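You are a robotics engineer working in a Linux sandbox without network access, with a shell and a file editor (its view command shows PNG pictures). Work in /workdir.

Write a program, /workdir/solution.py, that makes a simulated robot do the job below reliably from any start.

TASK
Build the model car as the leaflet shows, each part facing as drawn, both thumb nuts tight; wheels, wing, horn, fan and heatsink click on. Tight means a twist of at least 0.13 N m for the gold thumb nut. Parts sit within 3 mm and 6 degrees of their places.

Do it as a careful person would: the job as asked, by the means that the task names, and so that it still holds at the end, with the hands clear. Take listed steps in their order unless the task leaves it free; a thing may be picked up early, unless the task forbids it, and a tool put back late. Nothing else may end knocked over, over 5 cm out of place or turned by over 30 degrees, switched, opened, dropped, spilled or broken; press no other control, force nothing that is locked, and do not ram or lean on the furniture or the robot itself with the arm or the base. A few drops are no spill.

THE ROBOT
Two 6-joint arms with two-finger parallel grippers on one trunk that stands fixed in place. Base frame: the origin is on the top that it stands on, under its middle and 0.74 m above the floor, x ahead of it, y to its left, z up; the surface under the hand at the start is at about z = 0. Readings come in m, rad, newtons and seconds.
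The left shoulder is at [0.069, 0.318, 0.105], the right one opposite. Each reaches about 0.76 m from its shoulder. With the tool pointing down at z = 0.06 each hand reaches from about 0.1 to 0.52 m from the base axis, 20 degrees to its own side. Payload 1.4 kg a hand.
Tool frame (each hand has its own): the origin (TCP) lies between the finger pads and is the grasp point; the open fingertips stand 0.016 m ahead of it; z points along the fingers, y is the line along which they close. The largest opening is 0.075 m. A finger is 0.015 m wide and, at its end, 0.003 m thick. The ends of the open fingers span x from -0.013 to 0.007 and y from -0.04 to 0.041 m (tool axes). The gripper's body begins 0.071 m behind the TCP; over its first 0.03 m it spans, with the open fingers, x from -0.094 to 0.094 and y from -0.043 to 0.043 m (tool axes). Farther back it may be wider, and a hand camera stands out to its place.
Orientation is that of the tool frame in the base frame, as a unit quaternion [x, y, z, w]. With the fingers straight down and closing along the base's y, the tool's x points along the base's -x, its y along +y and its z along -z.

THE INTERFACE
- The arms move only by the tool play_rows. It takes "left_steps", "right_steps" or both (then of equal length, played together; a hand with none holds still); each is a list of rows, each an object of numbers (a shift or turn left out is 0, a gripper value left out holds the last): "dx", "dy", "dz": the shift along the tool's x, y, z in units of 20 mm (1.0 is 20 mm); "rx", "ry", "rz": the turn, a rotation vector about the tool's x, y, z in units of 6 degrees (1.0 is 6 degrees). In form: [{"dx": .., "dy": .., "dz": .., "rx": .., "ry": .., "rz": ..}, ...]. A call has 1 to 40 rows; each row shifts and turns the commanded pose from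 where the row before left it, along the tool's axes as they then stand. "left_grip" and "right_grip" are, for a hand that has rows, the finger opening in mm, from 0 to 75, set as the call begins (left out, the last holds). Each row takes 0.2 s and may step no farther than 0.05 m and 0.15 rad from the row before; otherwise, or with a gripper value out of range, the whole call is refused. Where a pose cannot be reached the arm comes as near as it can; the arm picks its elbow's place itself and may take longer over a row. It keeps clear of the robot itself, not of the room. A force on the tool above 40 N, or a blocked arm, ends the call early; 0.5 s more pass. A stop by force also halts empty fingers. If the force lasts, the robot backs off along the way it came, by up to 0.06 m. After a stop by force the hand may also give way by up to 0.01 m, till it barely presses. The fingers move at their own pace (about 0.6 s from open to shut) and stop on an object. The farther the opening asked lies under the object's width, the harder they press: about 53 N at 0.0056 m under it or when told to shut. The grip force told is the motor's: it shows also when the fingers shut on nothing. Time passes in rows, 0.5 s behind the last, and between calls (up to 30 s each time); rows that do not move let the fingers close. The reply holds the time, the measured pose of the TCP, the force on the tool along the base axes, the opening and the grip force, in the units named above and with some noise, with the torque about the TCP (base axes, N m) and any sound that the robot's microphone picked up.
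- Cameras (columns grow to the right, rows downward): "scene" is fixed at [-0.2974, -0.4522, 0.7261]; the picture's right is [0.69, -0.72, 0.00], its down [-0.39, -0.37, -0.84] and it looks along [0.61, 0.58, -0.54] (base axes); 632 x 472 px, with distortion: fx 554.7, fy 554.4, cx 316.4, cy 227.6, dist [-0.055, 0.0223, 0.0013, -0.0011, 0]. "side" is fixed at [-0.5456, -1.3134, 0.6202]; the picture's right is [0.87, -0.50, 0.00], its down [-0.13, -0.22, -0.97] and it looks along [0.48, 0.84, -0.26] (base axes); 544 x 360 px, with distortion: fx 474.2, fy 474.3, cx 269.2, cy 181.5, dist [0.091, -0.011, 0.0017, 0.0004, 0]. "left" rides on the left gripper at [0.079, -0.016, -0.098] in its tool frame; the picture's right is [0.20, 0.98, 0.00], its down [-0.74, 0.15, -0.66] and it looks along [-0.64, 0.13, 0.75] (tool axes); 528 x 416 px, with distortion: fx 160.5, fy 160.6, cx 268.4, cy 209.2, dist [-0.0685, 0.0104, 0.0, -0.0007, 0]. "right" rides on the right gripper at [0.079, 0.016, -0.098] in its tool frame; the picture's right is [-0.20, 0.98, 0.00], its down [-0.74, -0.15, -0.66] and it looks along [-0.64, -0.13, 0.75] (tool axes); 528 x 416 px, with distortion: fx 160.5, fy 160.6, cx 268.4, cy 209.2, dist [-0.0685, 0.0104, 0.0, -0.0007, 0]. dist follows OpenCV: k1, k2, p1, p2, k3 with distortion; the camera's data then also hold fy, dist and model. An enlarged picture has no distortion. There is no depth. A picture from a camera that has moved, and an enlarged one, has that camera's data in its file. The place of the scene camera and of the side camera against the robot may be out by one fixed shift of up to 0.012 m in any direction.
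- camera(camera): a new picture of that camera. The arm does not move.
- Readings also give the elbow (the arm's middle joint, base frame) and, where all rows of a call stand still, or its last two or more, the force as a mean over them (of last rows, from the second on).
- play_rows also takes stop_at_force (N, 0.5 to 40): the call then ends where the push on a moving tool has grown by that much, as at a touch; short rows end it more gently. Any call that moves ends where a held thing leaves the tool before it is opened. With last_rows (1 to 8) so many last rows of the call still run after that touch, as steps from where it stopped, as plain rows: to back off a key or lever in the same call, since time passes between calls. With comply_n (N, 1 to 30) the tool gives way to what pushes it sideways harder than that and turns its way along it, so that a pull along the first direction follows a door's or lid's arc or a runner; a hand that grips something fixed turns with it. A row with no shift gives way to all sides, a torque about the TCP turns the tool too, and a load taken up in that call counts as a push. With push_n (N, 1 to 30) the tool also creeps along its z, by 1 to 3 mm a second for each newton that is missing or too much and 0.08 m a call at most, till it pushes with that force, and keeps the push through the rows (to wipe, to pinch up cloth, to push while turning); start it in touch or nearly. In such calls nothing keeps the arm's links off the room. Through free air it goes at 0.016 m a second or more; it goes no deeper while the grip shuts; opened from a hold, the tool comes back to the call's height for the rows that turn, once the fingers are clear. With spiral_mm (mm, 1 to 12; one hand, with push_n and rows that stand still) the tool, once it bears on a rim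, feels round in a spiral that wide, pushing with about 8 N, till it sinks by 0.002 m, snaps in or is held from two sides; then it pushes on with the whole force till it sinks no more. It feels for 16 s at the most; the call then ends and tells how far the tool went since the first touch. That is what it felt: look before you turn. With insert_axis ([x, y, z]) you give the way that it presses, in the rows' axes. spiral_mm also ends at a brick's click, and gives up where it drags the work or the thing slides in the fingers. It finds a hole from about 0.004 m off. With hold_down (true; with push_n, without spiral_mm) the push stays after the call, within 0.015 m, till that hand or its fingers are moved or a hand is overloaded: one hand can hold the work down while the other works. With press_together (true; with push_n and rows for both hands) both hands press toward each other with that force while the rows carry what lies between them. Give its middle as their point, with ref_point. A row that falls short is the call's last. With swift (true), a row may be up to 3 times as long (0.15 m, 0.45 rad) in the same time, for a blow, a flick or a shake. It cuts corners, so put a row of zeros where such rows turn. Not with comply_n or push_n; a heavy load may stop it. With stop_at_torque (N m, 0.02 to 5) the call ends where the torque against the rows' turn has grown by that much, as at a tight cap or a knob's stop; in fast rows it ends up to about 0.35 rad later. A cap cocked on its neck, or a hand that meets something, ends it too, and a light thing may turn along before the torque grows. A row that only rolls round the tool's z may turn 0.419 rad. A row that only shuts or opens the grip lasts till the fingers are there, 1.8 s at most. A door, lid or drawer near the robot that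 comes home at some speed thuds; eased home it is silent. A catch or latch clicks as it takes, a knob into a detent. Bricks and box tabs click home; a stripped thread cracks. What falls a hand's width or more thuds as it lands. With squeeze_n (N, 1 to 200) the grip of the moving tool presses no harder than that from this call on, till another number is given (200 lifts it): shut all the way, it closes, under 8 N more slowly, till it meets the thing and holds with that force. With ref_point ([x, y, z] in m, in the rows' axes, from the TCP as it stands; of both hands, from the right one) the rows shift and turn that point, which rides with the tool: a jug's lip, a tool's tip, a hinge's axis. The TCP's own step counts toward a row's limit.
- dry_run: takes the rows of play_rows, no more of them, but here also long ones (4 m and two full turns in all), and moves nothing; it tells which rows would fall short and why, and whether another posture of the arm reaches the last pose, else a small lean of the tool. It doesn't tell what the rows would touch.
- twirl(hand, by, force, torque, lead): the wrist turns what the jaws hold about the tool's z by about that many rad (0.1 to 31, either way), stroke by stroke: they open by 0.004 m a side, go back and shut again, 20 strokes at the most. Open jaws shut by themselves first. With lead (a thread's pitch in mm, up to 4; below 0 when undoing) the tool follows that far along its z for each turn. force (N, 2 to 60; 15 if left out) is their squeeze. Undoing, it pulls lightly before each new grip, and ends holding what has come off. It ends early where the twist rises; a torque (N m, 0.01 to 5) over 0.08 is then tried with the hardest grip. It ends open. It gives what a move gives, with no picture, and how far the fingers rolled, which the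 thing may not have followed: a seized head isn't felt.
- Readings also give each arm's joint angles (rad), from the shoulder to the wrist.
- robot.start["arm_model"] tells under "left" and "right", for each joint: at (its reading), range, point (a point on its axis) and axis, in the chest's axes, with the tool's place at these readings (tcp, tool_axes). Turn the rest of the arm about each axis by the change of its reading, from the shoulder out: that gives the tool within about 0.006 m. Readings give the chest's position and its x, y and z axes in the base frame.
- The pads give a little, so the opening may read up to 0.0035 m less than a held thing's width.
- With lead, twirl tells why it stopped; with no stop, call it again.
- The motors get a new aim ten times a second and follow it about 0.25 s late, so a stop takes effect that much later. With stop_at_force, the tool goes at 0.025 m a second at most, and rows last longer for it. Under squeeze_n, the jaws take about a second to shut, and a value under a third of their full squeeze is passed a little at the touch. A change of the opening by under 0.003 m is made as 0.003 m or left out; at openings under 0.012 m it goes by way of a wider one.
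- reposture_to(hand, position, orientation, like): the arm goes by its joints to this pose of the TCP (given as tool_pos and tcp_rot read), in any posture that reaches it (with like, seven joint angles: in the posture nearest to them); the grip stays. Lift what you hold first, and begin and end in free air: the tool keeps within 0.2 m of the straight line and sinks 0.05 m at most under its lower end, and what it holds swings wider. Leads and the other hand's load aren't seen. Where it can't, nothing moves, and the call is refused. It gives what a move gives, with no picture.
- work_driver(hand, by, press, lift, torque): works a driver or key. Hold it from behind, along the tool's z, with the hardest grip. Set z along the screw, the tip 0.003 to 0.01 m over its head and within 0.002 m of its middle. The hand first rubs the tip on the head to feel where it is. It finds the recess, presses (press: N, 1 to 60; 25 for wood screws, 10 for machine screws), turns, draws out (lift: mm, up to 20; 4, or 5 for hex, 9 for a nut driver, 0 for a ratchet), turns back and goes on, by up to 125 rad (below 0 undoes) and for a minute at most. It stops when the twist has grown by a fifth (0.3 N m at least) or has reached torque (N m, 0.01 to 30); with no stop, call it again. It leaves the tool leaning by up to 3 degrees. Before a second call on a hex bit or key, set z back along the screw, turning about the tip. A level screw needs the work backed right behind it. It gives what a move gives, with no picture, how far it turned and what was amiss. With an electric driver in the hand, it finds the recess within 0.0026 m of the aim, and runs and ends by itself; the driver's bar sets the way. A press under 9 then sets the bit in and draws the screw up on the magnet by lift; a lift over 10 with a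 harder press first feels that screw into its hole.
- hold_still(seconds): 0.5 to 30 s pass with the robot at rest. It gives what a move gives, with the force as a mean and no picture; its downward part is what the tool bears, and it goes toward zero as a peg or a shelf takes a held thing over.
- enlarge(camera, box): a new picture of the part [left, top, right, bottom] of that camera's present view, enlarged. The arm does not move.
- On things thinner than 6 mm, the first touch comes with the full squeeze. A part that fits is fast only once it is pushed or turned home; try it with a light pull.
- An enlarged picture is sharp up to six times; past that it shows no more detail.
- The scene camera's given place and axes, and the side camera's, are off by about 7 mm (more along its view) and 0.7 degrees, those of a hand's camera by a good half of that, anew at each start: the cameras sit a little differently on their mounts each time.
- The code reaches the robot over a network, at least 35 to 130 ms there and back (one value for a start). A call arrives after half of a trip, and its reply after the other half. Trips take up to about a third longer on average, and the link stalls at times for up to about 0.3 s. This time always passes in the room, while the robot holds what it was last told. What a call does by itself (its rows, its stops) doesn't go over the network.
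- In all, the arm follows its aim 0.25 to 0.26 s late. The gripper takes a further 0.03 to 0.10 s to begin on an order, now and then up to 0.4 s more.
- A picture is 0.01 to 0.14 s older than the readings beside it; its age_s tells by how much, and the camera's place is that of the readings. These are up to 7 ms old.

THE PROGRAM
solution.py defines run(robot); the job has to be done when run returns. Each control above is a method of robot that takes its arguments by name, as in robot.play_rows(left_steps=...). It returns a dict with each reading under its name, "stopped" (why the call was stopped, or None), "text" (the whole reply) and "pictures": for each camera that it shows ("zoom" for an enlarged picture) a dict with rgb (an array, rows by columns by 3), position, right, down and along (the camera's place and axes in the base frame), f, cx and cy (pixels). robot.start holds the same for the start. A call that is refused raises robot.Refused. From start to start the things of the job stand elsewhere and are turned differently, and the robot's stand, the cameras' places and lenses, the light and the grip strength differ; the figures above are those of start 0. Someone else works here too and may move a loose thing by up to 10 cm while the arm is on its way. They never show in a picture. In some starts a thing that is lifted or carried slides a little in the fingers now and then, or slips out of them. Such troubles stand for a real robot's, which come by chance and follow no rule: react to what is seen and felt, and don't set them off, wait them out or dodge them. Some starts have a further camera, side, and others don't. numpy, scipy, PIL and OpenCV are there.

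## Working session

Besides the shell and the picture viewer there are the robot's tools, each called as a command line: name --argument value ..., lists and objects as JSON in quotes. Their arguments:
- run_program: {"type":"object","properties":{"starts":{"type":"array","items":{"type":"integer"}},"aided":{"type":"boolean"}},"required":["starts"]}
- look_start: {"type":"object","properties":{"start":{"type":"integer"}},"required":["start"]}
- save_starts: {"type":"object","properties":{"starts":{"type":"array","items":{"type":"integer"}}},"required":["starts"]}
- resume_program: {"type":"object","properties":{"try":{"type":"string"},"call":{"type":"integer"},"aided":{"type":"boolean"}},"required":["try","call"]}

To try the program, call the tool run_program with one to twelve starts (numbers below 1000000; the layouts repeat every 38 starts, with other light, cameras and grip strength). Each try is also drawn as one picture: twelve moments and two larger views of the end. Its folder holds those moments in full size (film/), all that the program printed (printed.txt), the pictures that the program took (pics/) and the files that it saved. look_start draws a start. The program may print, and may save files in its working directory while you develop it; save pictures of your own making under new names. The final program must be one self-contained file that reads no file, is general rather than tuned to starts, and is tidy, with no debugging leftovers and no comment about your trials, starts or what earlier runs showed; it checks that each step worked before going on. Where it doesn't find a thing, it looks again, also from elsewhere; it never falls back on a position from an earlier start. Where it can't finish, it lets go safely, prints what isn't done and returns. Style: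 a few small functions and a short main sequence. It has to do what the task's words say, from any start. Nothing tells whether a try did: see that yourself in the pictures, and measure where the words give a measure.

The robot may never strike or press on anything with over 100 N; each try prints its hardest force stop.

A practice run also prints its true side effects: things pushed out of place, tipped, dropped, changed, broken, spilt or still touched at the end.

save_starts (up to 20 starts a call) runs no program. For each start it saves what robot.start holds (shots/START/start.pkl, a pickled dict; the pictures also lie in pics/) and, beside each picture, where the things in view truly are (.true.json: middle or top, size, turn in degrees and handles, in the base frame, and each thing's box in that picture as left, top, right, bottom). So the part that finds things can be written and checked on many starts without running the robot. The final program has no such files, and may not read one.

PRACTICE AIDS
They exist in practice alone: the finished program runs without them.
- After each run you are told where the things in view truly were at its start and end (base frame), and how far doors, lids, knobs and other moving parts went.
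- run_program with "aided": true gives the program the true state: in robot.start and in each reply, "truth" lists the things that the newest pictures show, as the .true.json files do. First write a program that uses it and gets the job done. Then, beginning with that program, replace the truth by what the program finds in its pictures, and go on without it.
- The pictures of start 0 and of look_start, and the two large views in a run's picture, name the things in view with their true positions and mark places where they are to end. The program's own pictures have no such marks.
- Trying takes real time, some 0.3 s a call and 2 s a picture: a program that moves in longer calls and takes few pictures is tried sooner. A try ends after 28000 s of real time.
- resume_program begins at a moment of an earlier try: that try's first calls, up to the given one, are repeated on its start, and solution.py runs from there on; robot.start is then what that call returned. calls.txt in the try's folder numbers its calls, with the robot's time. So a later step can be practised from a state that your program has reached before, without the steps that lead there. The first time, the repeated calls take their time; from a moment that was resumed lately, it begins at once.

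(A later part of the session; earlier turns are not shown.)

```bash
cd /workdir/dev; cat src/60_cell* src/70_survey*
```

```text
# ---------------------------------------------------------------- the bench as the robot knows it

TRUNK = Body(rod(0, 0, 62, 0, 65, "skip") + rod(0, 0, 40, 65, 700, "skip"))
FOOT = Body(box(-35, 0, 84, 212, 0, 10, "skip") + box(-30, 0, 94, 176, 0, 57, "skip") + box(-28, 0, 100, 70, 0, 108, "skip"))
WORKING = np.array([0, 0.45, 1.3, 1.4, 0, 0])
LIFTS = [(-8, 0, 4), (0, -10, 4), (-16, 0, 8), (-20, 12, 4), (-12, -12, 12), (-30, 10, 10), (-40, 25, 0), (-35, 0, 20)]


class Cell:
    def __init__(self, robot):
        self.robot, self.arms, self.parts = robot, [Arm(robot, "left"), Arm(robot, "right")], kit()
        self.strap = next(part for part in self.parts if part.name == "strap")
        self.random, self.mounts, self.bench, self.rod_rack, self.busy = np.random.default_rng(0), HERE, HERE, HERE, None

    def robot_body(self):
        return [(TRUNK, self.mounts)] + [(FOOT, arm.base @ shift(*arm.flaws[:2], -arm.foot[2, 3])) for arm in self.arms]

    def scene(self, arm, *without):
        """Everything that an arm could run into or that could be in its view, but these parts."""
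        other = self.arms[arm is self.arms[0]]
        parts = [(part.body, part.pose) for part in self.parts if part.pose is not None and part not in without and part is not arm.load]
        return [(TABLE, HERE), (CHASSIS, HERE), (RACKS, self.bench), (ROD_RACK, self.rod_rack), (ROOM, self.bench), *self.robot_body(), *other.bulk(), *parts]

    def view(self, arm, *without):
        """The scene, with the arm's own hand and load."""
        load = [(arm.load.body, arm.tool @ inv(arm.grasp))] if arm.load and arm.load not in without else []
        return self.scene(arm, *without) + [arm.hand()] + load

    def route(self, arm, goal, opening, extra=(), margin=14.0):
        """Postures by which an arm gets to a goal without touching anything; with a smaller margin if it has to be."""
        scene, load = self.scene(arm) + list(extra), arm.cargo()
        ends = np.array([arm.q, goal])
        spare, places = arm.room(ends, scene, opening, load), arm.frames(ends)[3]

        def free(start, end):
            postures = np.linspace(start, end, 3 + int(np.abs(end - start) @ (550, 550, 400, 250, 200, 130) / 20))
            far, turned = gap(places[:, None], arm.frames(postures)[3])
            allowed = np.minimum(spare, spare.min(1, keepdims=True) + 4)[:, None] - 1 + 0.2 * (far + turned)[..., None]
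            return (arm.room(postures, scene, opening, load) > np.minimum(allowed.min(0), margin)).all()

        if free(*ends):
            return [goal]
        trees = [[arm.q]], [[goal]]
        for attempt, side in itertools.product(range(70), (0, 1)):
            if attempt < len(LIFTS):
                path, step = trees[side][0], np.r_[0, rad(LIFTS[attempt]), 0, 0]
            else:
                path = trees[side][self.random.integers(len(trees[side]))]
                step = (HOME - path[-1]) * self.random.uniform(0, 0.5, 6) + self.random.normal(0, 0.15, 6)
            path = path + [np.clip(path[-1] + step, LOWEST + 0.03, HIGHEST - 0.03)]
            if free(*path[-2:]):
                trees[side].append(path)
                for other in sorted(trees[1 - side], key=lambda other: norm(other[-1] - path[-1]))[:4]:
                    if free(path[-1], other[-1]):
                        return (other + path[::-1] if side else path + other[::-1])[1:]
        if margin < 4:
            raise Trouble(f"no free way for the {arm.name} arm")
        return self.route(arm, goal, opening, extra, margin - 5.5)

    def make_way(self, arm):
        """Sends the other arm home, unless it holds the car down."""
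        other = self.arms[arm is self.arms[0]]
        if np.abs(other.q - HOME).max() > 0.1 and other.holding is None:
            other.swing(self.route(other, HOME, other.opening))

    def travel(self, arm, goal, opening=None, extra=()):
        self.make_way(arm)
        self.busy, width = arm, arm.width if opening is None else max(arm.width, opening)
        arm.swing(self.route(arm, goal, width, extra), opening)

    def roomy(self, arm, tool, way, opening):
        """The first pose along a way at which the hand and its load are well clear of everything, or else the best."""
        tools = shift(*np.outer(way, range(0, 60, 6))) @ tool
        postures = arm.joints(tools, -0.02)
        count = np.argmax(np.r_[np.isnan(postures[:, 0]), True])
        if not count:
            return tool
        rooms = arm.room(postures[:count], self.scene(arm), opening, arm.cargo()).min(1)
        rooms[np.minimum.accumulate(rooms) < min(1, rooms[0] - 2)] = -np.inf
        return tools[np.argmax(np.minimum(rooms, 13) - np.arange(count) / 9)]

    def approach(self, arm, tool, way, opening=None):
        """Takes the hand to a pose, at last straight against a way."""
        start = self.roomy(arm, tool, way, arm.width if opening is None else opening)
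        self.travel(arm, arm.nearest(start), opening)
        if gap(start, tool)[0] > 1:
            arm.slide(tool)

    def withdraw(self, arm, way):
        goal = self.roomy(arm, arm.tool, way, arm.width)
        if gap(arm.tool, goal)[0] > 1:
            arm.slide(goal)

    def back_off(self, arm):
        """Takes the empty hand away from what it was at: back along its fingers, then up."""
        self.withdraw(arm, -arm.tool[:3, 2])
        self.withdraw(arm, UP)

    def sight(self, arm, picture, roughly=False):
        """Sets a picture's pose right by the chassis in it, and lets the arm learn from that."""
        others, guesses = [entry for entry in self.view(arm) if entry[0] is not CHASSIS], [HERE]
        if roughly:
            eye = picture.pose
            tipped = [eye @ turn("x", angle) @ inv(eye) for angle in rad([0, 3.5, -3.5])[:1 if arm.sightings else 3]]
            guesses += [pose for _, pose in search(picture, CHASSIS, tipped, 20 if arm.sightings else 45, others[:1])]
        doubt = arm.camera_doubt() * 2
        pose, told, share = max((fit(picture, CHASSIS, guess, doubt, others, (3, 2, 1) if roughly else (2, 1)) for guess in guesses),
                                key=lambda result: result[2])
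        log("  sight", arm.name, share, "tcp off", step_of(inv(arm.tool) @ inv(pose) @ arm.tool) * DEG)  #DEV
        if roughly or share < 0.38: show("sight", picture, CHASSIS, pose, others)  #DEV
        if share < 0.38 and not roughly:
            guesses = [HERE] + [pose for _, pose in search(picture, CHASSIS, turn("z", rad([0, -2, 2])), 22, others)]
            needed, wider = max(0.48, share + 0.18), doubt + spread(3, 4, 0, 0, 0, 1)
            pose, told, share = max((fit(picture, CHASSIS, guess, wider, others, (4, 2, 1)) for guess in guesses), key=lambda result: result[2])
            log("  PUSHED?", share, step_of(pose) * DEG)  #DEV
            if share < needed:
                return
            self.follow(shift(*pose[:2, 3]) @ turn("z", step_of(pose)[5]))
        if share > (0.45 if roughly else 0.38):
            picture.pose = inv(pose) @ picture.pose
            arm.learn(picture.pose, told)

    def follow(self, pose):
        """Takes the world frame along with the chassis, which has been pushed to a pose."""
        self.mounts, self.bench, self.rod_rack = inv(pose) @ np.array([self.mounts, self.bench, self.rod_rack])
        for arm in self.arms:
            arm.base = inv(pose) @ arm.base
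            arm.allow_for_play(2)
        for part in self.parts:
            if part.pose is not None and not part.placed:
                part.pose = inv(pose) @ part.pose

    def viewpoints(self, arm, targets, reach, floor, count=25):
        """Free postures, with all of the arm above some floor, from which the hand's camera is aimed at one of these
        points; and which of the points it then sees."""
        draw, n = self.random.uniform, 1500
        aims = targets[self.random.integers(len(targets), size=n)]
        heading = np.arctan2(*(aims - arm.base[:3, 3]).T[1::-1])
        tools = turn("z", heading) @ turn("y", rad(draw(115, 195, n))) @ turn("x", rad(draw(-40, 40, n))) @ turn("z", rad(draw(-100, 100, n)))
        cameras = tools @ arm.mount
        rays = unit(np.c_[draw(-0.3, 0.3, n), draw(-0.8, -0.4, n), np.ones(n)]) * draw(*reach, (n, 1))
        tools[:, :3, 3] = aims - cameras[:, :3, 3] - np.einsum("nij,nj->ni", cameras[:, :3, :3], rays)
        postures = arm.joints(tools)
        postures = postures[~np.isnan(postures[:, 0])][:10 * count]
        scene = self.scene(arm)
        postures = postures[arm.room(postures, scene + [layer(floor)], 75).min(1, initial=20) >= 19][:count]
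        hand, found = Body(fingers(75) + PALM), []
        for q in postures:
            tool = arm.frames(q)[3]
            found.append((q, visible(Picture(arm.lens, tool @ arm.mount), targets, scene + [(hand, tool)], 1.3 * reach[1])))
        return found


def layer(height):
    """The space up to some height, to keep out of while it is not known what lies on the bench."""
    return Body(box(0, 0, 2000, 3000, 0, height, "skip")), HERE


def visible(picture, points, scene, reach):
    rays = points - picture.pose[:3, 3]
    seen = picture.inside(picture.pixels(points), 18) & (norm(rays, axis=1) < reach) & (unit(rays) @ picture.pose[:3, 2] > 0.45)
    seen[seen] = cast(scene, picture.pose[:3, 3], rays[seen])[0] > 0.99
    return seen


def chassis_in(data):
    """Where a picture shows the chassis in the base frame, and how clearly."""
    picture, table = Picture(data, camera_pose(data)), [(TABLE, shift(400))]
    guesses = [shift(x, y) for x in (280, 400) for y in range(-240, 601, 120)]
    found = [entry for guess in guesses for entry in search(picture, CHASSIS, [guess], 70, table)]
    fits = [fit(picture, CHASSIS, pose, spread(12, 12, 6, 0.6, 0.6, 2), table, (3, 2, 1)) for _, pose in sorted(found, key=lambda entry: -entry[0])[:3]]
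    return max(((share, pose) for pose, _, share in fits), key=lambda entry: entry[0], default=(0, HERE))


def get_bearings(cell):
    """Folds the arms, finds the chassis, and lets each arm learn its flaws by looking at it from many postures."""
    share, pose = chassis_in(cell.robot.start["pictures"]["scene"])
    for arm in cell.arms:
        arm.swing([arm.q + rad([0, -12, -2, 0, 0, 0]), np.r_[arm.q[0], HOME[1:]], HOME], 75)
    for camera in cell.robot.start["pictures"]:
        if share < 0.33:
            share, pose = chassis_in(cell.robot.camera(camera=camera)["pictures"][camera])
    log("chassis", share, step_of(pose) * DEG)  #DEV
    if share < 0.33:
        raise Trouble("the chassis is nowhere to be seen")
    cell.mounts = inv(shift(*pose[:2, 3]) @ turn("z", step_of(pose)[5]))
    for arm in cell.arms:
        arm.base = cell.mounts @ arm.foot
    marks = np.array([(x, y, DECK + 9.0) for x in (-45, 0, 45) for y in range(-180, 181, 45)])
    for arm in cell.arms:
        arm.base, steady = cell.mounts @ arm.foot, False
        for _ in range(12):
            floor = 85 if arm.sightings else 125
            views = cell.viewpoints(arm, marks, (190 if arm.sightings else 260, max(330, norm(arm.base[:2, 3]) - 300)), floor)
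            if not views or len(arm.sightings) >= 7:
                break
            q = max(views, key=lambda view: view[1].sum() * min([2.5] + [norm((view[0] - old[0]) * (2, 1, 1, 1, 2, 1)) for old in arm.sightings]))[0]
            cell.travel(arm, q, extra=[layer(floor - 20)])
            steady = steady or arm.find_fingers()
            cell.sight(arm, arm.picture(np.array([0, 0, DECK]), 140), roughly=len(arm.sightings) < 4)
        cell.mounts = shift(*(arm.frames(WORKING)[3] - arm.base @ links(WORKING)[3])[:2, 3]) @ cell.mounts
        log("mounts", step_of(inv(cell.mounts)) * DEG)  #DEV
        log("flaws", arm.name, arm.flaws * np.r_[DEG, DEG, [57.3] * 9])  #DEV


# ---------------------------------------------------------------- finding the parts

HUES = dict(green=(-175, -116), lime=(-116, -85), yellow=(-88, -56), orange=(-54, -10), red=(-14, 22), purple=(30, 90), blue=(100, 165))
SHADES = dict(dark=(0, 0.46), grey=(0.17, 0.62), metal=(0.36, 0.9))
TINTS = dict(black="dark", foam="grey", steel="metal", gold="yellow", rotor="orange", **{name: name for name in HUES})
NEAR, FAR = np.array([-385, -520, -50]), np.array([345, 510, 200])  # corners of the stretch of bench to be searched
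SIGHT = 330


def tints(rgb):
    """Which of these colours, given as shares of the bench's own, have each tint."""
    tones, value = np.log(rgb + 0.06), rgb.max(-1)
    colour = tones[..., 0] - tones[..., 1] + 1j * (tones[..., 2] - tones[..., 1])
    hue, strength = np.angle(colour, deg=True), np.abs(colour)
    masks = {name: (strength > 0.33) & (hue > low) & (hue < high) for name, (low, high) in HUES.items()}
    masks.update({name: (strength < 0.28) & (value > low) & (value < high) for name, (low, high) in SHADES.items()})
    masks["metal"] |= (strength < 0.28) & (value > 1.15)
    return masks


def bare_bench(picture, scene):
    """Where a picture should show nothing but the bench. Notes the colour that the bench has there."""
    grid = np.mgrid[1:picture.size[1]:4, 1:picture.size[0]:4][::-1].transpose(1, 2, 0)
    bare = (cast(scene, picture.pose[:3, 3], picture.rays(grid))[1] == "table").reshape(grid.shape[:2])
    bare = cv2.erode(cv2.resize(bare.astype(np.uint8), tuple(picture.size), interpolation=cv2.INTER_NEAREST), np.ones((5, 5))) > 0
    colours = picture.rgb[bare] if bare.sum() > 500 else picture.rgb.reshape(-1, 3)
    picture.white = np.median(colours[colours.sum(1) >= np.median(colours.sum(1))], 0)
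    return bare


def suspects(picture, scene):
    """Sharp blots of colour on the bench that nothing known accounts for: their tint and their place in the picture."""
    bare, found = bare_bench(picture, scene), []
    steep = cv2.morphologyEx(logarithm(picture.tones()), cv2.MORPH_GRADIENT, np.ones((3, 3))).max(2) > 0.2
    masks = tints(picture.rgb / picture.white)
    for tint in *HUES, "dark", "grey":
        mask = cv2.morphologyEx((masks[tint] & bare & (steep | (tint != "grey"))).astype(np.uint8), cv2.MORPH_CLOSE, np.ones((5, 5) if tint == "grey" else (3, 3)))
        _, _, stats, middles = cv2.connectedComponentsWithStats(mask)
        for area, pixel in zip(stats[1:, cv2.CC_STAT_AREA], middles[1:]):
            point = picture.on_level(pixel, 8)
            far = norm(point - picture.pose[:3, 3])
            size = area * (far / picture.focal[0]) ** 2
            if far < SIGHT and picture.inside(pixel, 10) and not outside(point, NEAR, FAR)[0] and area > 5 and size > (20 if tint in HUES else 120):
                found.append((tint, pixel))
    return found


def showing(picture, part, pose, others):
    """Points of a picture at which a part should show, its paint at each, and what share of the part they are."""
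    corners = picture.pixels(carry(pose, part.body.corners))
    grid = np.stack(np.meshgrid(*np.linspace(corners.min(0), corners.max(0), 36).T), -1).reshape(-1, 2)
    eye, rays = picture.pose[:3, 3], picture.rays(grid)
    reach, paints, _ = cast([(part.body, pose)], eye, rays)
    shown = picture.inside(grid) & (reach < cast(others, eye, rays)[0])
    return grid[shown], paints[shown], shown.sum() / max(1, np.isfinite(reach).sum())


def likeness(picture, part, pose, others):
    """How well a picture has a part's colours where they should be; less if little of the part is in view."""
    pixels, paints, share = showing(picture, part, pose, others)
    if len(pixels) < 20:
        return 0.0
    masks = tints(sample(picture.rgb, pixels[None])[0] / picture.white)
    proper = {paint: masks[TINTS[paint]][paints == paint] for paint in TINTS if (paints == paint).sum() > 8}
    least = min((hits.mean() / 0.38 for hits in proper.values() if len(hits) > 0.015 * len(paints)), default=1)
    plain = np.concatenate([hits for paint, hits in proper.items() if paint != "rotor"] + [[0.5]])
    return plain.mean() ** 2 * min(1, least) * min(1, 0.4 + share)


def recognise(picture, part, point, radius, others, bonus=0.0):
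    """The likeliest pose of a part that lies near a point of the bench, and how well it matches."""
    yaws = np.arange(0, 359 / len(part.folds), 360 / (24 if part.body.radius < 45 else 48))
    poses = shift(*point[:2]) @ turn("z", rad(yaws)) @ shift(*-part.body.middle[:2])
    best = 0.0, None
    for _, guess in search(picture, part.body, poses, radius, others)[:4]:
        pose, _, share = fit(picture, part.body, guess, spread(4, 4, 1.2, 0.3, 0.3, 8), others, (3, 2, 1), 6)
        if (clearance(others[1:], carry(pose, part.skin), 0) < 0).mean() < 0.2:
            best = max(best, (share * likeness(picture, part, pose, others), pose), key=lambda entry: entry[0])
    return best[0] + bonus, best[1]


def examine(cell, arm):
    """Looks closely at whatever the hand's camera shows that could be a missing part. Gives the picture, and the places
    that are worth another look."""
    wide, leads = arm.picture(), []
    show("wide", wide)  #DEV
    for tint, pixel in suspects(wide, cell.view(arm)):
        parts = {part.name: part for part in cell.parts if part.pose is None and tint in part.tints}.values()
        others, point = cell.view(arm), wide.on_level(pixel, 8)[0]
        if not parts or cast(others, wide.pose[:3, 3], wide.rays(pixel))[1][0] != "table":
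            continue
        picture = arm.picture(point, 20 + 1.2 * max(part.body.radius for part in parts))
        bare_bench(picture, others)
        results = [(*recognise(picture, part, wide.on_level(pixel, part.body.middle[2])[0], 14 + 0.4 * part.body.radius, others), part)
                   for part in parts]
        match, pose, part = max(results, key=lambda result: result[0])
        log("  suspect", tint, point, [(r[2].name, round(float(r[0]), 2)) for r in results], step_of(pose) * DEG if match else ""); show(f"{tint}_{part.name}_{match:.2f}", picture, part.body if match else None, pose, others)  #DEV
        if match > 0.28:
            part.pose = pose
        elif match > 0.13 or tint in HUES:
            leads.append(point)
    return wide, leads


def survey(cell, wanted, near=None):
    """Looks over the bench, first near a point if one is given, till the wanted parts are found."""
    points = np.array([(x, y, 8.0) for x in range(NEAR[0], FAR[0], 20) for y in range(NEAR[1], FAR[1], 20)])
    points = points[clearance([(CHASSIS, HERE), (RACKS, HERE), (ROD_RACK, HERE), (ROOM, HERE), *cell.robot_body()], points, 0) > 2]
    worth, chances = np.where(outside(points, CHASSIS.low, CHASSIS.high) < 30, 3.0, 1.0), np.full(len(points), 3.0)
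    if near is not None:
        worth *= 1 + 30 * np.exp(-norm(points - near, axis=1) / 80)
    for _ in range(45):
        if all(part.pose is not None for part in wanted):
            return
        targets = cell.random.choice(len(points), 400, p=worth / worth.sum())
        views = [(arm, q, seen) for arm in cell.arms for q, seen in cell.viewpoints(arm, points[targets], (120, SIGHT / 1.3), 42, 20)]
        if not views:
            continue
        arm, q, _ = max(views, key=lambda view: view[2].sum() * (1 if view[0] is cell.busy else 0.7))
        worth[targets[~np.any([seen for _, _, seen in views], 0)]] *= 0.7
        try:
            cell.travel(arm, q, 75, [layer(42)])
        except Trouble:
            continue
        wide, leads = examine(cell, arm)
        seen = visible(wide, points, cell.view(arm), SIGHT - 10)
        log("view", arm.name, seen.sum(), worth[seen].sum() / worth.sum(), (worth > 0.9).sum(), [part.name for part in wanted if part.pose is None])  #DEV
        worth[seen] *= 0.03
        close = (norm(points[:, None] - np.reshape(leads, (-1, 3)), axis=2) < 25).any(1)
        worth[close] = np.maximum(worth[close], 1.5 * chances[close])
        chances[close] -= 1
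    if any(part.pose is None for part in wanted[:1]):
        raise Impasse(f"the {wanted[0].name} is nowhere to be seen")
```

```bash
cd /workdir/dev; cat src/30_models* src/40_vision* src/45_dev*
```

```text
# ---------------------------------------------------------------- the kit and the bench
# The world frame lies on the bench under the middle of the chassis: x away from the robot, y to the car's front.

PAINTS = dict(any=(np.nan,) * 3, skip=(np.nan,) * 3, table=(170, 170, 170), deck=(62, 62, 66), black=(45, 45, 48),
              rim=(135, 137, 145), blue=(25, 90, 165), steel=(np.nan,) * 3, rotor=(np.nan,) * 3, wood=(160, 120, 70), white=(185, 182, 172),
              red=(165, 35, 42), yellow=(205, 165, 40), green=(50, 130, 70), orange=(205, 100, 48), gold=(165, 125, 45),
              purple=(110, 45, 150), lime=(160, 185, 45), foam=(70, 70, 76))
DECK, FRONT, REAR, AXLE, STAND_END = 33.0, 112.0, -155.0, 54.0, -87.0
HERE, UP = np.eye(4), np.array([0, 0, 1.0])


def chassis():
    half = [(40, -198), (57.5, -92), (57.5, 91.5), (42, 182)]
    solids = prism(np.r_[half, np.array(half[::-1]) * (-1, 1)], DECK - 2.5, DECK, "deck")
    for bay in (-28, -7, 48, 96), (31, -42, 36, 42), (31, 14, 28, 38), (31, 68, 22, 42), (2, -126, 42, 32):
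        solids += rim(*bay, np.add([(0, 0), (0, 5.6), (2.3, 8), (2.3, 0)], (0, DECK)), "rim")
    for y in 52, -66:
        solids += rod(-28, y, 4.8, DECK, DECK + 23.8, "blue") + rod(-28, y, 2.5, DECK + 23.8, DECK + 38.6, "steel")
    solids += rod(46, -82, 5.7, DECK, DECK + 16.1, "black") + hole(46, -82, 2.75, DECK + 16.1)
    solids += mirrored(rod(30, 160, 6.9, DECK, DECK + 14, "black") + hole(30, 160, 3.75, DECK + 14))
    solids += mirrored(rod(25, -188, 5.3, DECK, DECK + 62, "black") + rod(25, -188, 2.9, DECK + 62, DECK + 70.2, "black"))
    for y in FRONT, REAR:
        solids += mirrored(box(50, y, 6, 15, DECK, DECK + 28, "blue") + across(
            y, AXLE, rod(0, 0, 5.85, 53, 64, "blue") + rod(0, 0, 7.25, 64, 69.7, "steel") + rod(0, 0, 3, 69.7, 85, "steel")))
    solids += across(REAR, AXLE, rod(0, 0, 21.5, -39, -33, "white") + rod(0, 0, 3.4, -47, 47, "steel"))
    solids += mirrored(prism(np.array([(9, 95.9), (47, 99.9), (47, 102.1), (9, 98.1)]), DECK + 8.4, DECK + 10.6, "skip"))
    solids += box(0, FRONT, 94, 11.5, DECK + 10, DECK + 13.4, "black") + box(0, -0.5, 131.3, 174.5, 0, DECK - 3.5, "wood")
    return solids + mirrored(box(62, 70, 8, 30, DECK - 3.5, DECK + 3, "skip") + box(62, -70, 8, 30, DECK - 3.5, DECK + 3, "skip"))


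def racks():
    solids = box(90, -326, 150, 135, 0, 4, "wood") + box(-145, 0, 28, 120, 0, 2, "wood")
    solids += [solid for x in (50, 130) for y in (-271, -311, -340, -380) for solid in box(x, y, 28, 5, 4, 12, "white")]
    return solids + box(-145, 35, 27, 8, 2, 10, "white") + box(-145, -35, 27, 8, 2, 10, "white")


def surroundings():
    """Room that the hands keep out of: the leaflet, the walls, the corner with the mug, and the neighbouring job."""
    leaflet = along_x([(-210, 0), (205, 0), (205, 1), (-210, 1)], 156, 353, "any")[0].corners
    ridge = leaflet + (0, 0, 267) + np.where(leaflet[:, :1] < 200, (131, 0, 0), 0)
    return ([Solid(leaflet[[0, 1, 5, 4]], ridge[[0, 1, 5, 4]], "any")] + box(403, 0, 100, 2400, 0, 900, "any")
            + box(0, 560, 1400, 100, 0, 900, "any") + rod(265, 420, 42, 0, 102, "any") + box(265, 365, 40, 45, 10, 92, "any")
            + rod(292, -422, 36, 0, 205, "any") + box(-20, -600, 200, 160, 0, 12, "any")
            + box(-10, -850, 230, 380, 0, 90, "any") + box(240, -850, 240, 440, 0, 330, "any"))


TABLE, CHASSIS = Body(box(-50, -300, 820, 1640, -30, -0.01, "table")), Body(chassis())
RACKS, ROOM = Body(racks()), Body(surroundings())
ROD_RACK = Body(box(85, 310, 60, 150, 0, 5, "wood") + [solid for y in (260, 310, 360) for solid in rod(85, y, 8, 5, 22, "wood")])


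class Part:
    """A part of the kit. Its own frame lies in its underside; it goes home along that frame's -z.

    seat: its pose on the car. folds: in how many turns about z it looks the same. grips: (point, closing axis, width).
    entry: how far from its seat it first meets the car. fastening: how it is made fast. tints: the colours that give it away.
    slot: its pose in a rack. drop: how far from its seat it may be let go. lean: how far the hand may tilt there.
    caught: how near its seat it has surely entered. sighted: how often it is tried by sight alone, before its depth is felt."""

    def __init__(self, name, solids, seat, folds, grips, entry, fastening, tints, slot=None, drop=0, lean=180, caught=None, sighted=1):
        self.name, self.body, self.seat, self.entry, self.fastening = name, Body(solids), seat, entry, fastening
        self.caught, self.thin, self.sighted = caught or entry - min(4, entry / 3), self.body.high[0] < 7, sighted
        self.tints, self.slot, self.drop, self.folds = tints.split(), slot, drop, turn("z", np.arange(folds) * 2 * np.pi / folds)
        self.pose, self.lost_at, self.skin, self.frame = slot, None, self.body.skin(9), 12 + 1.1 * min(self.body.radius, 55)
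        self.placed = self.fast = self.fitted = False
        self.body.name = name  #DEV
        self.grips, self.lean = grips, lean
        self.find_grasps([0], 12)

    def find_grasps(self, skews, pace):
        """Lists the poses of the hand on the part. Fingers that close on it askew can only take it to another place on the bench."""
        rows = []
        for (point, axis, width), flip, pitch, depth, skew in itertools.product(self.grips, (0, np.pi), rad(np.arange(0, 360, pace)), (6, 10, 13), rad(skews)):
            frame = turn("z", np.pi / 2) if axis == "x" else HERE if axis == "y" else turn("x", np.arctan2(axis[2], axis[1]))
            frame = turn("z", skew) @ frame @ turn("y", pitch) @ turn("z", flip)
            if (flip == 0 or len(self.folds) % 2 or any(point[:2])) and not (skew and frame[2, 2] > -0.4):
                awkward = (np.arccos(-frame[2, 2]) / 0.8) ** 2 + (depth - 6) ** 2 / 30 + norm(point[:2]) / 15 + 12 * np.sqrt(abs(skew))
                rows.append((shift(*point) @ frame @ shift(3 - 0.4 * depth, 0, -depth), width, awkward, skew))
        grasps, widths, awkward, skews = (np.array(column, float) for column in zip(*rows))
        fits = np.zeros(len(rows), bool)
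        for wider in range(14):
            untried = ~fits & (widths < 68) & ((skews != 0) | (wider == 0))
            hands = carry(grasps[untried] @ shift(z=[[0], [-8]]), hand_at(widths[untried] + 3))
            fits[untried] = clearance([(self.body, HERE)], hands, HAND_BALLS[:, 3]).min((0, 2)) > 0
            widths[~fits] += 3
        self.grasps, self.widths, self.awkward, self.skews = grasps[fits], widths[fits], awkward[fits], skews[fits]
        self.final = (-self.grasps[:, 2, 2] > np.cos(rad(self.lean + 1))) & (self.skews == 0)

    @property
    def middle(self):
        return carry(self.pose, [self.body.middle])[0]

    @property
    def racked(self):
        return self.slot is not None and gap(self.pose, self.slot)[0] < 25 and self.pose[:3, 2] @ self.slot[:3, 2] > 0.9

    def lose(self, place):
        self.pose, self.lost_at, self.placed = None, place, False


def heatsink():
    def arch(y):
        return np.sqrt(19.6 ** 2 - y ** 2) - 11.4

    fins = [solid for y in np.arange(-3.5, 4) * 3.98 for solid in box(0, y, 30, 1.4, arch(y) - 1, 17, "blue")]
    ys = np.linspace(-14.6, 14.6, 5)
    return fins + [solid for a, b in zip(ys, ys[1:]) for solid in along_x(
        [(a, arch(a) - 1.5), (b, arch(b) - 1.5), (b, arch(b)), (a, arch(a))], -15, 15, "blue")]


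def kit():
    """The parts in the leaflet's order."""
    servo = filleted(1, box(0, 0, 20, 40, 0, 28, "black")) + box(0, 0, 20.3, 40.3, 8.5, 20, "red") + rod(0, 10, 3, 28, 34, "gold")
    controller = filleted(1.2, box(0, 0, 34, 40, 0, 20, "green")) + rim(0, 0, 29, 29, [(0, 20), (0, 22), (2.4, 24), (2.4, 20)], "green")
    motor = box(0, 0, 40, 30, 0, 14, "black") + across(0, 26, rod(0, 0, 18, -25, 25, "steel") + rod(0, 0, 16, 25, 27.5, "black")
                                                       + rod(0, 0, 1.5, -34, -25, "steel") + rod(0, 0, 8, -41, -34, "gold"))
    battery = filleted(2, box(0, 0, 46, 94, 0, 24, "orange")) + box(0, 0, 37, 86.5, 24, 24.1, "black")
    corner = np.array([(14, 12), (12, 14), (-12, 14), (-14, 12)])
    fan = prism(np.r_[corner, -corner], 0, 12, "black") + hole(0, 0, 12.35, 12, "rotor")
    horn = rod(0, 0, 8, 0, 11, "purple") + hole(0, 0, 3.4, 11)
    horn += prism(np.array([(-24, -2.4), (-6, -4.4), (-6, 4.4), (-24, 2.4)]), 7.8, 11, "purple")
    side = np.array([(62, -18.5), (62, 6), (41, 17.3), (21, 23.3)])
    bumper = prism(np.r_[side, [(0, 25.2)], side[::-1] * (-1, 1)], 0, 15, "foam") + mirrored(hole(30, 0, 7.5, 15))
    end = 8.5 * np.c_[np.cos(np.linspace(0, np.pi, 7)), np.sin(np.linspace(0, np.pi, 7))] + (0, 60.5)
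    strap = prism(np.r_[end, -end], 0, 4, "red") + hole(0, 59, 2.9, 4) + hole(0, -59, 2.9, 4)
    nut = rod(0, 0, 6.5, 0, 4.7, "gold") + rod(0, 0, 11, 4.7, 14, "gold") + hole(0, 0, 3, 14)
    wing = box(0, 1.7, 140.6, 37.6, 0, 2.5, "lime") + along_x([(-17, 0), (-18.2, 2.8), (-26.2, 14.4), (-27.8, 13.2)], -70.3, 70.3, "lime")
    wing += mirrored(along_x([(-26.8, 0), (20.4, 0), (20.4, 8), (-1.3, 21.5), (-28.5, 21.5)], 70.3, 72.5, "lime") + hole(25, 0, 3.25, 2.5))
    aerial = rod(0, 0, 2.2, 0, 105.5, "orange") + rod(0, 0, 3, 105.5, 112, "black")
    post = rod(0, 0, 3.42, 0, 70, "blue") + rod(0, 0, 6.45, 47.4, 50.2, "blue")
    wheel = rod(0, 0, 28.6, 0, 2, "black", 29) + rod(0, 0, 29, 2, 23, "black") + rod(0, 0, 29, 23, 25, "black", 28.6)
    wheel += hole(0, 0, 22.15, 0, "white") + hole(0, 0, 22.15, 25, "white")
    parts = [
        Part("servo", servo, shift(31, 68, DECK), 1, [((0, 0, 19), "x", 20), ((0, 0, 19), "y", 40)], 8, "", "dark red"),
        Part("receiver", filleted(1.5, box(0, 0, 26, 36, 0, 17, "yellow")), shift(31, 14, DECK), 2,
             [((0, 0, 12.5), "x", 26), ((0, 0, 12.5), "y", 36)], 8, "", "yellow", drop=2),
        Part("speed controller", controller, shift(31, -42, DECK), 2, [((0, 0, 15), "x", 34), ((0, 0, 15), "y", 40)], 8, "", "green"),
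        Part("motor", motor, shift(2, -126, DECK), 1, [((0, 0, 26), "y", 36), ((0, 0, 32), "x", 52.5)], 8, "", "grey yellow dark"),
        Part("battery", battery, shift(-28, -7, DECK), 2, [((0, y, 15), "x", 46) for y in (0, 14, 30)], 8, "", "orange dark"),
        Part("fan", fan, shift(31, -42, DECK + 20), 4, [((0, 0, 10), "x", 28)], 4, "click", "dark orange"),
        Part("horn", horn, shift(31, 78, DECK + 28), 1, [((0, 0, 7), "y", 16)], 6, "click", "purple", caught=3, sighted=0),
        Part("heatsink", heatsink(), shift(2, -126, DECK + 37.3), 2, [((0, 0, 11), "x", 30), ((0, 0, 10), "y", 29.2)], 7, "click", "blue",
             sighted=3),
        Part("bumper", bumper, shift(0, 160, DECK), 1, [((0, 3.3, 8), "y", 43.7)], 14, "", "grey dark"),
        Part("strap", strap, shift(-28, -7, DECK + 24), 2, [((0, y, 3), "x", 17) for y in (0, 56)], 15, "", "red", shift(-145, 0, 10), 4)]
    parts += [Part("thumb nut", nut, shift(-28, y, DECK + 27.4), 24, [((0, 0, 9.5), "y", 22)], 11, "thread", "yellow", lean=0) for y in (52, -66)]
    parts += [Part("wing", wing, shift(0, -188, DECK + 62), 1, [((0, -22.8, 9), (0, 4, 3), 2.2), ((71.4, -10, 13), "x", 2.2), ((-71.4, -10, 13), "x", 2.2)],
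                   8, "poke", "lime"),
              Part("aerial", aerial, shift(46, -82, DECK), 24, [((0, 0, z), "y", 4.4) for z in (50, 70, 90)], 16, "", "orange",
                   shift(85, 260, 5), sighted=0)]
    parts += [Part("body post", post, shift(x, 160, DECK), 24, [((0, 0, z), "y", 6.9) for z in (35, 65)], 14, "", "blue",
                   shift(85, y, 5), sighted=0) for x, y in ((30, 310), (-30, 360))]
    for out, x in (-1, 50), (1, 130):
        facing = turn("y", out * np.pi / 2)
        parts += [Part("wheel", wheel, shift(out * 65.3, y, AXLE) @ facing, 24, [((24, 0, 12.5), (0, 0, 1), 25)], 15, "pinch", "dark",
                       shift(x - out * 12.5, slot, 34) @ facing, 5, caught=7.5, sighted=3) for y, slot in ((FRONT, -291), (REAR, -360))]
    return parts


# ---------------------------------------------------------------- pictures

GAMMA = 1.6


def logarithm(tones):
    return np.log(tones ** (1 / GAMMA) + 15)


class Picture:
    """One picture with its lens and the camera's pose in the world."""

    def __init__(self, data, pose):
        self.pose, self.lens = pose, np.array(data.get("dist", np.zeros(5)), float)
        self.focal = np.array([data["f"], data.get("fy", data["f"])])
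        self.centre = np.array([data["cx"], data["cy"]]) - 0.5
        self.rgb, self.size, self.blurred = data["rgb"], np.array(data["rgb"].shape[1::-1]), (None, None)

    def pixels(self, points):
        local = (points - self.pose[:3, 3]) @ self.pose[:3, :3]
        flat = local[..., :2] / np.maximum(local[..., 2:], 1)
        if self.lens.any():
            (k1, k2, p1, p2, _), r2 = self.lens, (flat ** 2).sum(-1, keepdims=True)
            flat = flat * (1 + k1 * r2 + k2 * r2 ** 2 + 2 * (flat @ [p2, p1])[..., None]) + r2 * [p2, p1]
        return np.clip(flat * self.focal + self.centre, -1e4, 1e4)

    def rays(self, pixels):
        matrix = np.r_[np.c_[np.diag(self.focal), self.centre], [[0, 0, 1]]]
        flat = cv2.undistortPointsIter(np.reshape(pixels, (-1, 1, 2)).astype(float), matrix, self.lens, None, None,
                                       (cv2.TERM_CRITERIA_COUNT, 20, 0))[:, 0]
        return np.c_[flat, np.ones(len(flat))] @ self.pose[:3, :3].T

    def on_level(self, pixels, height):
        rays = self.rays(pixels)
        return self.pose[:3, 3] + rays * (height - self.pose[2, 3]) / np.minimum(rays[:, 2:], -1e-3)

    def inside(self, pixels, border=2):
        return ((pixels > border) & (pixels < self.size - 1 - border)).all(-1)

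    def tones(self, blur=0.6):
        if self.blurred[0] != blur:
            self.blurred = blur, cv2.GaussianBlur(self.rgb.astype(np.float32) ** GAMMA, (0, 0), blur)
        return self.blurred[1]


def sample(image, pixels):
    pixels = pixels.astype(np.float32)
    return cv2.remap(image, pixels[..., 0], pixels[..., 1], cv2.INTER_LINEAR, borderMode=cv2.BORDER_REPLICATE)


def edge_points(body, eye, spacing):
    """Points and tangents, in the body's frame, along the edges that face the eye; and how far a fillet sets each back."""
    ends, insets = [], []
    for solid in body.solids:
        facing = (solid.normals @ eye > solid.levels)[solid.sides]
        brink = facing[:, 0] != facing[:, 1]
        shown = np.where(solid.smooth, brink, facing.any(1))
        ends.append(solid.ends[shown])
        insets.append(np.zeros((shown.sum(), 3)))
        if solid.fillet:
            corner = solid.normals[solid.sides[shown]].sum(1)
            aside = np.cross(*(ends[-1] - eye).swapaxes(0, 1))
            out = np.where(brink[shown, None], aside * (aside * corner).sum(1, keepdims=True), corner)
            insets[-1] = solid.fillet * (unit(out) - 2 * corner / (corner ** 2).sum(1, keepdims=True))
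    ends, insets = np.concatenate(ends), np.concatenate(insets)
    spans = ends[:, 1] - ends[:, 0]
    marks = np.r_[0, np.cumsum(norm(spans, axis=1) / norm(ends.mean(1) - eye, axis=1))]
    places = np.arange(spacing / 2, marks[-1], spacing)
    k = np.searchsorted(marks, places) - 1
    return ends[k, 0] + spans[k] * ((places - marks[k]) / np.diff(marks)[k])[:, None], unit(spans[k]), insets[k]


class Outline:
    """The edges that a thing at some pose should show in a picture, and the change of colour across each."""

    def __init__(self, picture, body, pose, others=(), spacing=4.0):
        eye = picture.pose[:3, 3]
        local, tangents, insets = edge_points(body, carry(inv(pose), [eye])[0], spacing / picture.focal[0])
        keep = picture.inside(picture.pixels(carry(pose, local)), 4)
        local, tangents, insets = local[keep], tangents[keep] @ pose[:3, :3].T, insets[keep]
        rays = carry(pose, local) - eye
        aside = unit(np.cross(rays, tangents)) * norm(rays, axis=1)[:, None] / picture.focal[0]
        scene = [(body, pose), *others]
        reach, paints, normals = (np.split(part, 3) for part in cast(scene, eye, np.r_[rays, rays + aside, rays - aside]))
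        change = contrast(paints[1], paints[2])
        alike = ((normals[1] * normals[2]).sum(1) > 0.8) & (paints[1] == paints[2])
        keep = (reach[0] > 1 - 0.4 / norm(rays, axis=1)) & ~alike
        keep &= (np.minimum(reach[1], reach[2]) > 1 - 12 / norm(rays, axis=1)) & (paints[1] != "skip") & (paints[2] != "skip")
        self.picture, self.local, self.change = picture, (local + insets)[keep], change[keep]
        points, plain = carry(pose, self.local), ~self.change.any(1)
        self.pixels, self.counts = picture.pixels(points), np.where(plain, min(1, 0.6 * (~plain).sum() / (plain.sum() + 1) + 0.1), 1)
        along = unit(picture.pixels(points + 0.1 * tangents[keep]) - self.pixels)[:, ::-1] * (1, -1)
        self.normals = along * np.sign(((picture.pixels(points + aside[keep]) - self.pixels) * along).sum(1))[:, None]

    def offsets(self, pose):
        """How far each edge lies from its first place, across itself, with the thing at that pose."""
        return ((self.picture.pixels(carry(pose, self.local)) - self.pixels) * self.normals).sum(-1)

    def peaks(self, pitch, half=9):
        """Where across each edge, in steps of so many pixels, the picture has one like it, and how clearly."""
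        places = np.arange(-half - 1, half + 2) * pitch
        lines = self.pixels[:, None] + self.normals[:, None] * places[:, None]
        tones, side = self.picture.tones(0.6 * pitch), self.normals[:, None, ::-1] * (pitch, -pitch)
        tones = sum(sample(tones, lines + k * side) for k in (-1, 0, 1)) / 3
        slope = logarithm(tones[:, 2:]) - logarithm(tones[:, :-2])
        strength, steep = self.strength(slope) * self.picture.inside(lines[:, 1:-1], 1), norm(tones[:, 2:] - tones[:, :-2], axis=2)
        before, here, after = steep[:, :-2], steep[:, 1:-1], steep[:, 2:]
        top = (here > before) & (here >= after)
        nudge = np.where(top, (after - before) / (2 * (2 * here - before - after) + 1e-9), 0)
        return places[2:-2] + nudge * pitch, top * clearness(strength[:, 1:-1])

    def strength(self, slope):
        expected = np.maximum(np.einsum("nsc,nc->ns", slope, self.change), 0)
        return np.where(self.change.any(1)[:, None], expected, 0.6 * norm(slope, axis=2))


def clearness(strength):
    return strength ** 2 / (strength ** 2 + 0.15 ** 2)


def contrast(paints, other_paints):
    """The direction in which the colour changes between paints; zero where it can't be told."""
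    names, index = np.unique(np.r_[paints, other_paints], return_inverse=True)
    first, second = np.split(np.log(np.array([PAINTS[name] for name in names], float).reshape(-1, 3) + 15)[index], 2)
    light = (first - second).mean(1, keepdims=True)
    change = np.nan_to_num(first - second - np.clip(light, -0.5, 0.5))
    return unit(change) * (norm(change, axis=1, keepdims=True) > 0.2)


def fit(picture, body, pose, prior, others=(), pitches=(2, 1), spacing=4.0):
    """Moves a thing till its edges match the picture. Gives its pose, what the picture tells about each
    small motion in its own frame, and the share of edges that were found."""
    guess, trust, told, share = pose, inv(prior), np.zeros((6, 6)), 0.0
    probes = np.diag([0.1] * 3 + [0.001] * 3)
    for pitch in pitches:
        outline = Outline(picture, body, pose, others, spacing * max(1, pitch / 2))
        if len(outline.local) < 12:
            return guess, np.zeros((6, 6)), 0.0
        places, weights = outline.peaks(pitch)
        slopes = (outline.offsets(pose @ motion(probes)) / probes.diagonal()[:, None]).T
        noise = max(1, outline.counts.sum() / 25) * (0.5 * pitch) ** 2
        for width in pitch * np.array([4, 3, 3, 2, 2, 1.5, 1.5, 1, 1, 0.8, 0.8]):
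            misses = places - outline.offsets(pose)[:, None]
            votes = weights * np.exp(-0.5 * (misses / width) ** 2)
            votes *= outline.counts[:, None] / (votes.sum(1, keepdims=True) + 0.15)
            told = slopes.T @ (slopes * votes.sum(1, keepdims=True)) / noise
            pull = slopes.T @ (votes * misses).sum(1) / noise - trust @ step_of(inv(guess) @ pose)
            pose = pose @ motion(np.linalg.solve(told + trust, pull))
        share = np.average((weights * (np.abs(misses) < 1.2 * pitch)).max(1), weights=outline.counts)
    return pose, told, share


def search(picture, body, poses, radius, others=()):
    """Slides a thing level, by up to that radius, from each of these poses to where its edges match best."""
    eye, middle = picture.pose[:3, 3], body.middle
    scale = picture.focal[0] / ((carry(poses[0], [middle])[0] - eye) @ picture.pose[:3, 2])
    pitch = max(1.0, scale * max(radius / 12, np.median(body.high - body.low) / 25))
    tones = cv2.resize(logarithm(picture.tones(0.7 * pitch)), None, fx=1 / pitch, fy=1 / pitch, interpolation=cv2.INTER_AREA)
    slopes = np.pad(np.gradient(2 * tones, axis=(1, 0)), ((0, 0), (16, 16), (16, 16), (0, 0)))
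    half = min(14, int(radius * scale / pitch) + 1)
    steps = np.array(list(itertools.product(range(-half, half + 1), repeat=2)))
    found = []
    for pose in poses:
        outline = Outline(picture, body, pose, others, 2.5 * pitch)
        if len(outline.local) >= 12:
            u, v = ((outline.pixels[:, None] + 0.5) // pitch + steps + 16).astype(int).transpose(2, 0, 1)
            slope = slopes[0, v, u] * outline.normals[:, :1, None] + slopes[1, v, u] * outline.normals[:, 1:, None]
            scores = np.average(clearness(outline.strength(slope)), 0, outline.counts)
            point = carry(pose, [middle])
            there = picture.on_level(picture.pixels(point) + pitch * steps[scores.argmax()], point[0, 2])
            found.append((scores.max(), shift(*(there - point)[0]) @ pose))
    return sorted(found, key=lambda entry: -entry[0])


import time, os, pickle  #DEV
np.set_printoptions(precision=2, suppress=True, linewidth=220)  #DEV
DEG, DEVS = np.array([1, 1, 1, 57.296, 57.296, 57.296]), dict(n=0, t=0, calls=0, file=None, save=True)  #DEV
def log(*a):  #DEV
    if DEVS["file"] is None: DEVS["file"] = open("log.txt", "w") if "runs" in os.getcwd() else __import__("sys").stdout  #DEV
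    __import__("builtins").print(f"[{DEVS['calls']} t{DEVS['t']:.0f} c{time.process_time():.0f}]", *[round(float(x), 2) if isinstance(x, (float, np.floating)) else x for x in a], file=DEVS["file"], flush=True)  #DEV
def show(tag, picture, body=None, pose=None, others=(), more=()):  #DEV
    if not DEVS["save"]: return  #DEV
    im = (255 * (picture.rgb[..., ::-1] / 255.) ** .75).astype(np.uint8).copy()  #DEV
    for (b, p, ot), col in zip(([(body, pose, others)] if body else []) + list(more), [(0, 255, 0), (255, 0, 255), (0, 255, 255)] * 9):  #DEV
        o = Outline(picture, b, p, ot, 4)  #DEV
        for u in o.pixels: im[int(round(u[1])), int(round(u[0]))] = col  #DEV
    DEVS["n"] += 1; name = f"v{DEVS['n']:03d}_{tag}".replace(" ", "_"); cv2.putText(im, name, (3, 12), 0, .42, (0, 255, 255), 1); cv2.imwrite(name + ".jpg", im, [1, 92])  #DEV
    pickle.dump(dict(png=cv2.imencode(".png", picture.rgb)[1], pose=picture.pose, lens=picture.lens, focal=picture.focal, centre=picture.centre, at=pose, extra=[(k if k else b, q) for b, q in others for k in [{id(TABLE): 'TABLE', id(CHASSIS): 'CHASSIS', id(RACKS): 'RACKS', id(ROD_RACK): 'ROD_RACK', id(ROOM): 'ROOM'}.get(id(b), getattr(b, 'name', None))]]), open(name + ".pkl", "wb"))  #DEV
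def note_reply(arm, options, before=None, chunk=None):  #DEV
    if DEVS['save'] and before is not None: pickle.dump(dict(call=DEVS['calls'], arm=arm.name, before=before, cmd=solve(chunk), q=arm.q, options=options, load=arm.load and arm.load.name, force=arm.reply[arm.name + '_contact_force'], stopped=arm.reply['stopped']), open('trace.pkl', 'ab'))  #DEV
    r = arm.reply; DEVS["t"] = r["time_s"]  #DEV
    odd = [l for l in r["text"].split("\n") if l and not l.startswith(("left_", "right_", "time_s", "chest", "left joints", "right joints", "stops so far"))]  #DEV
    if odd or r["stopped"]: log("  NOTE", arm.name, r["stopped"], odd, "F", r[arm.name + "_contact_force"])  #DEV
def note_settle(arm, goal):  #DEV
    if DEVS.get("settle"): log("    settle", (arm.tool - goal)[:3, 3], gap(arm.tool, goal)[1])  #DEV
def checkpoint(cell, tag):  #DEV
    if DEVS["save"]: pickle.dump(cell, open(f"ck{DEVS['calls']:04d}_{tag}.pkl".replace(" ", "_"), "wb"))  #DEV
```

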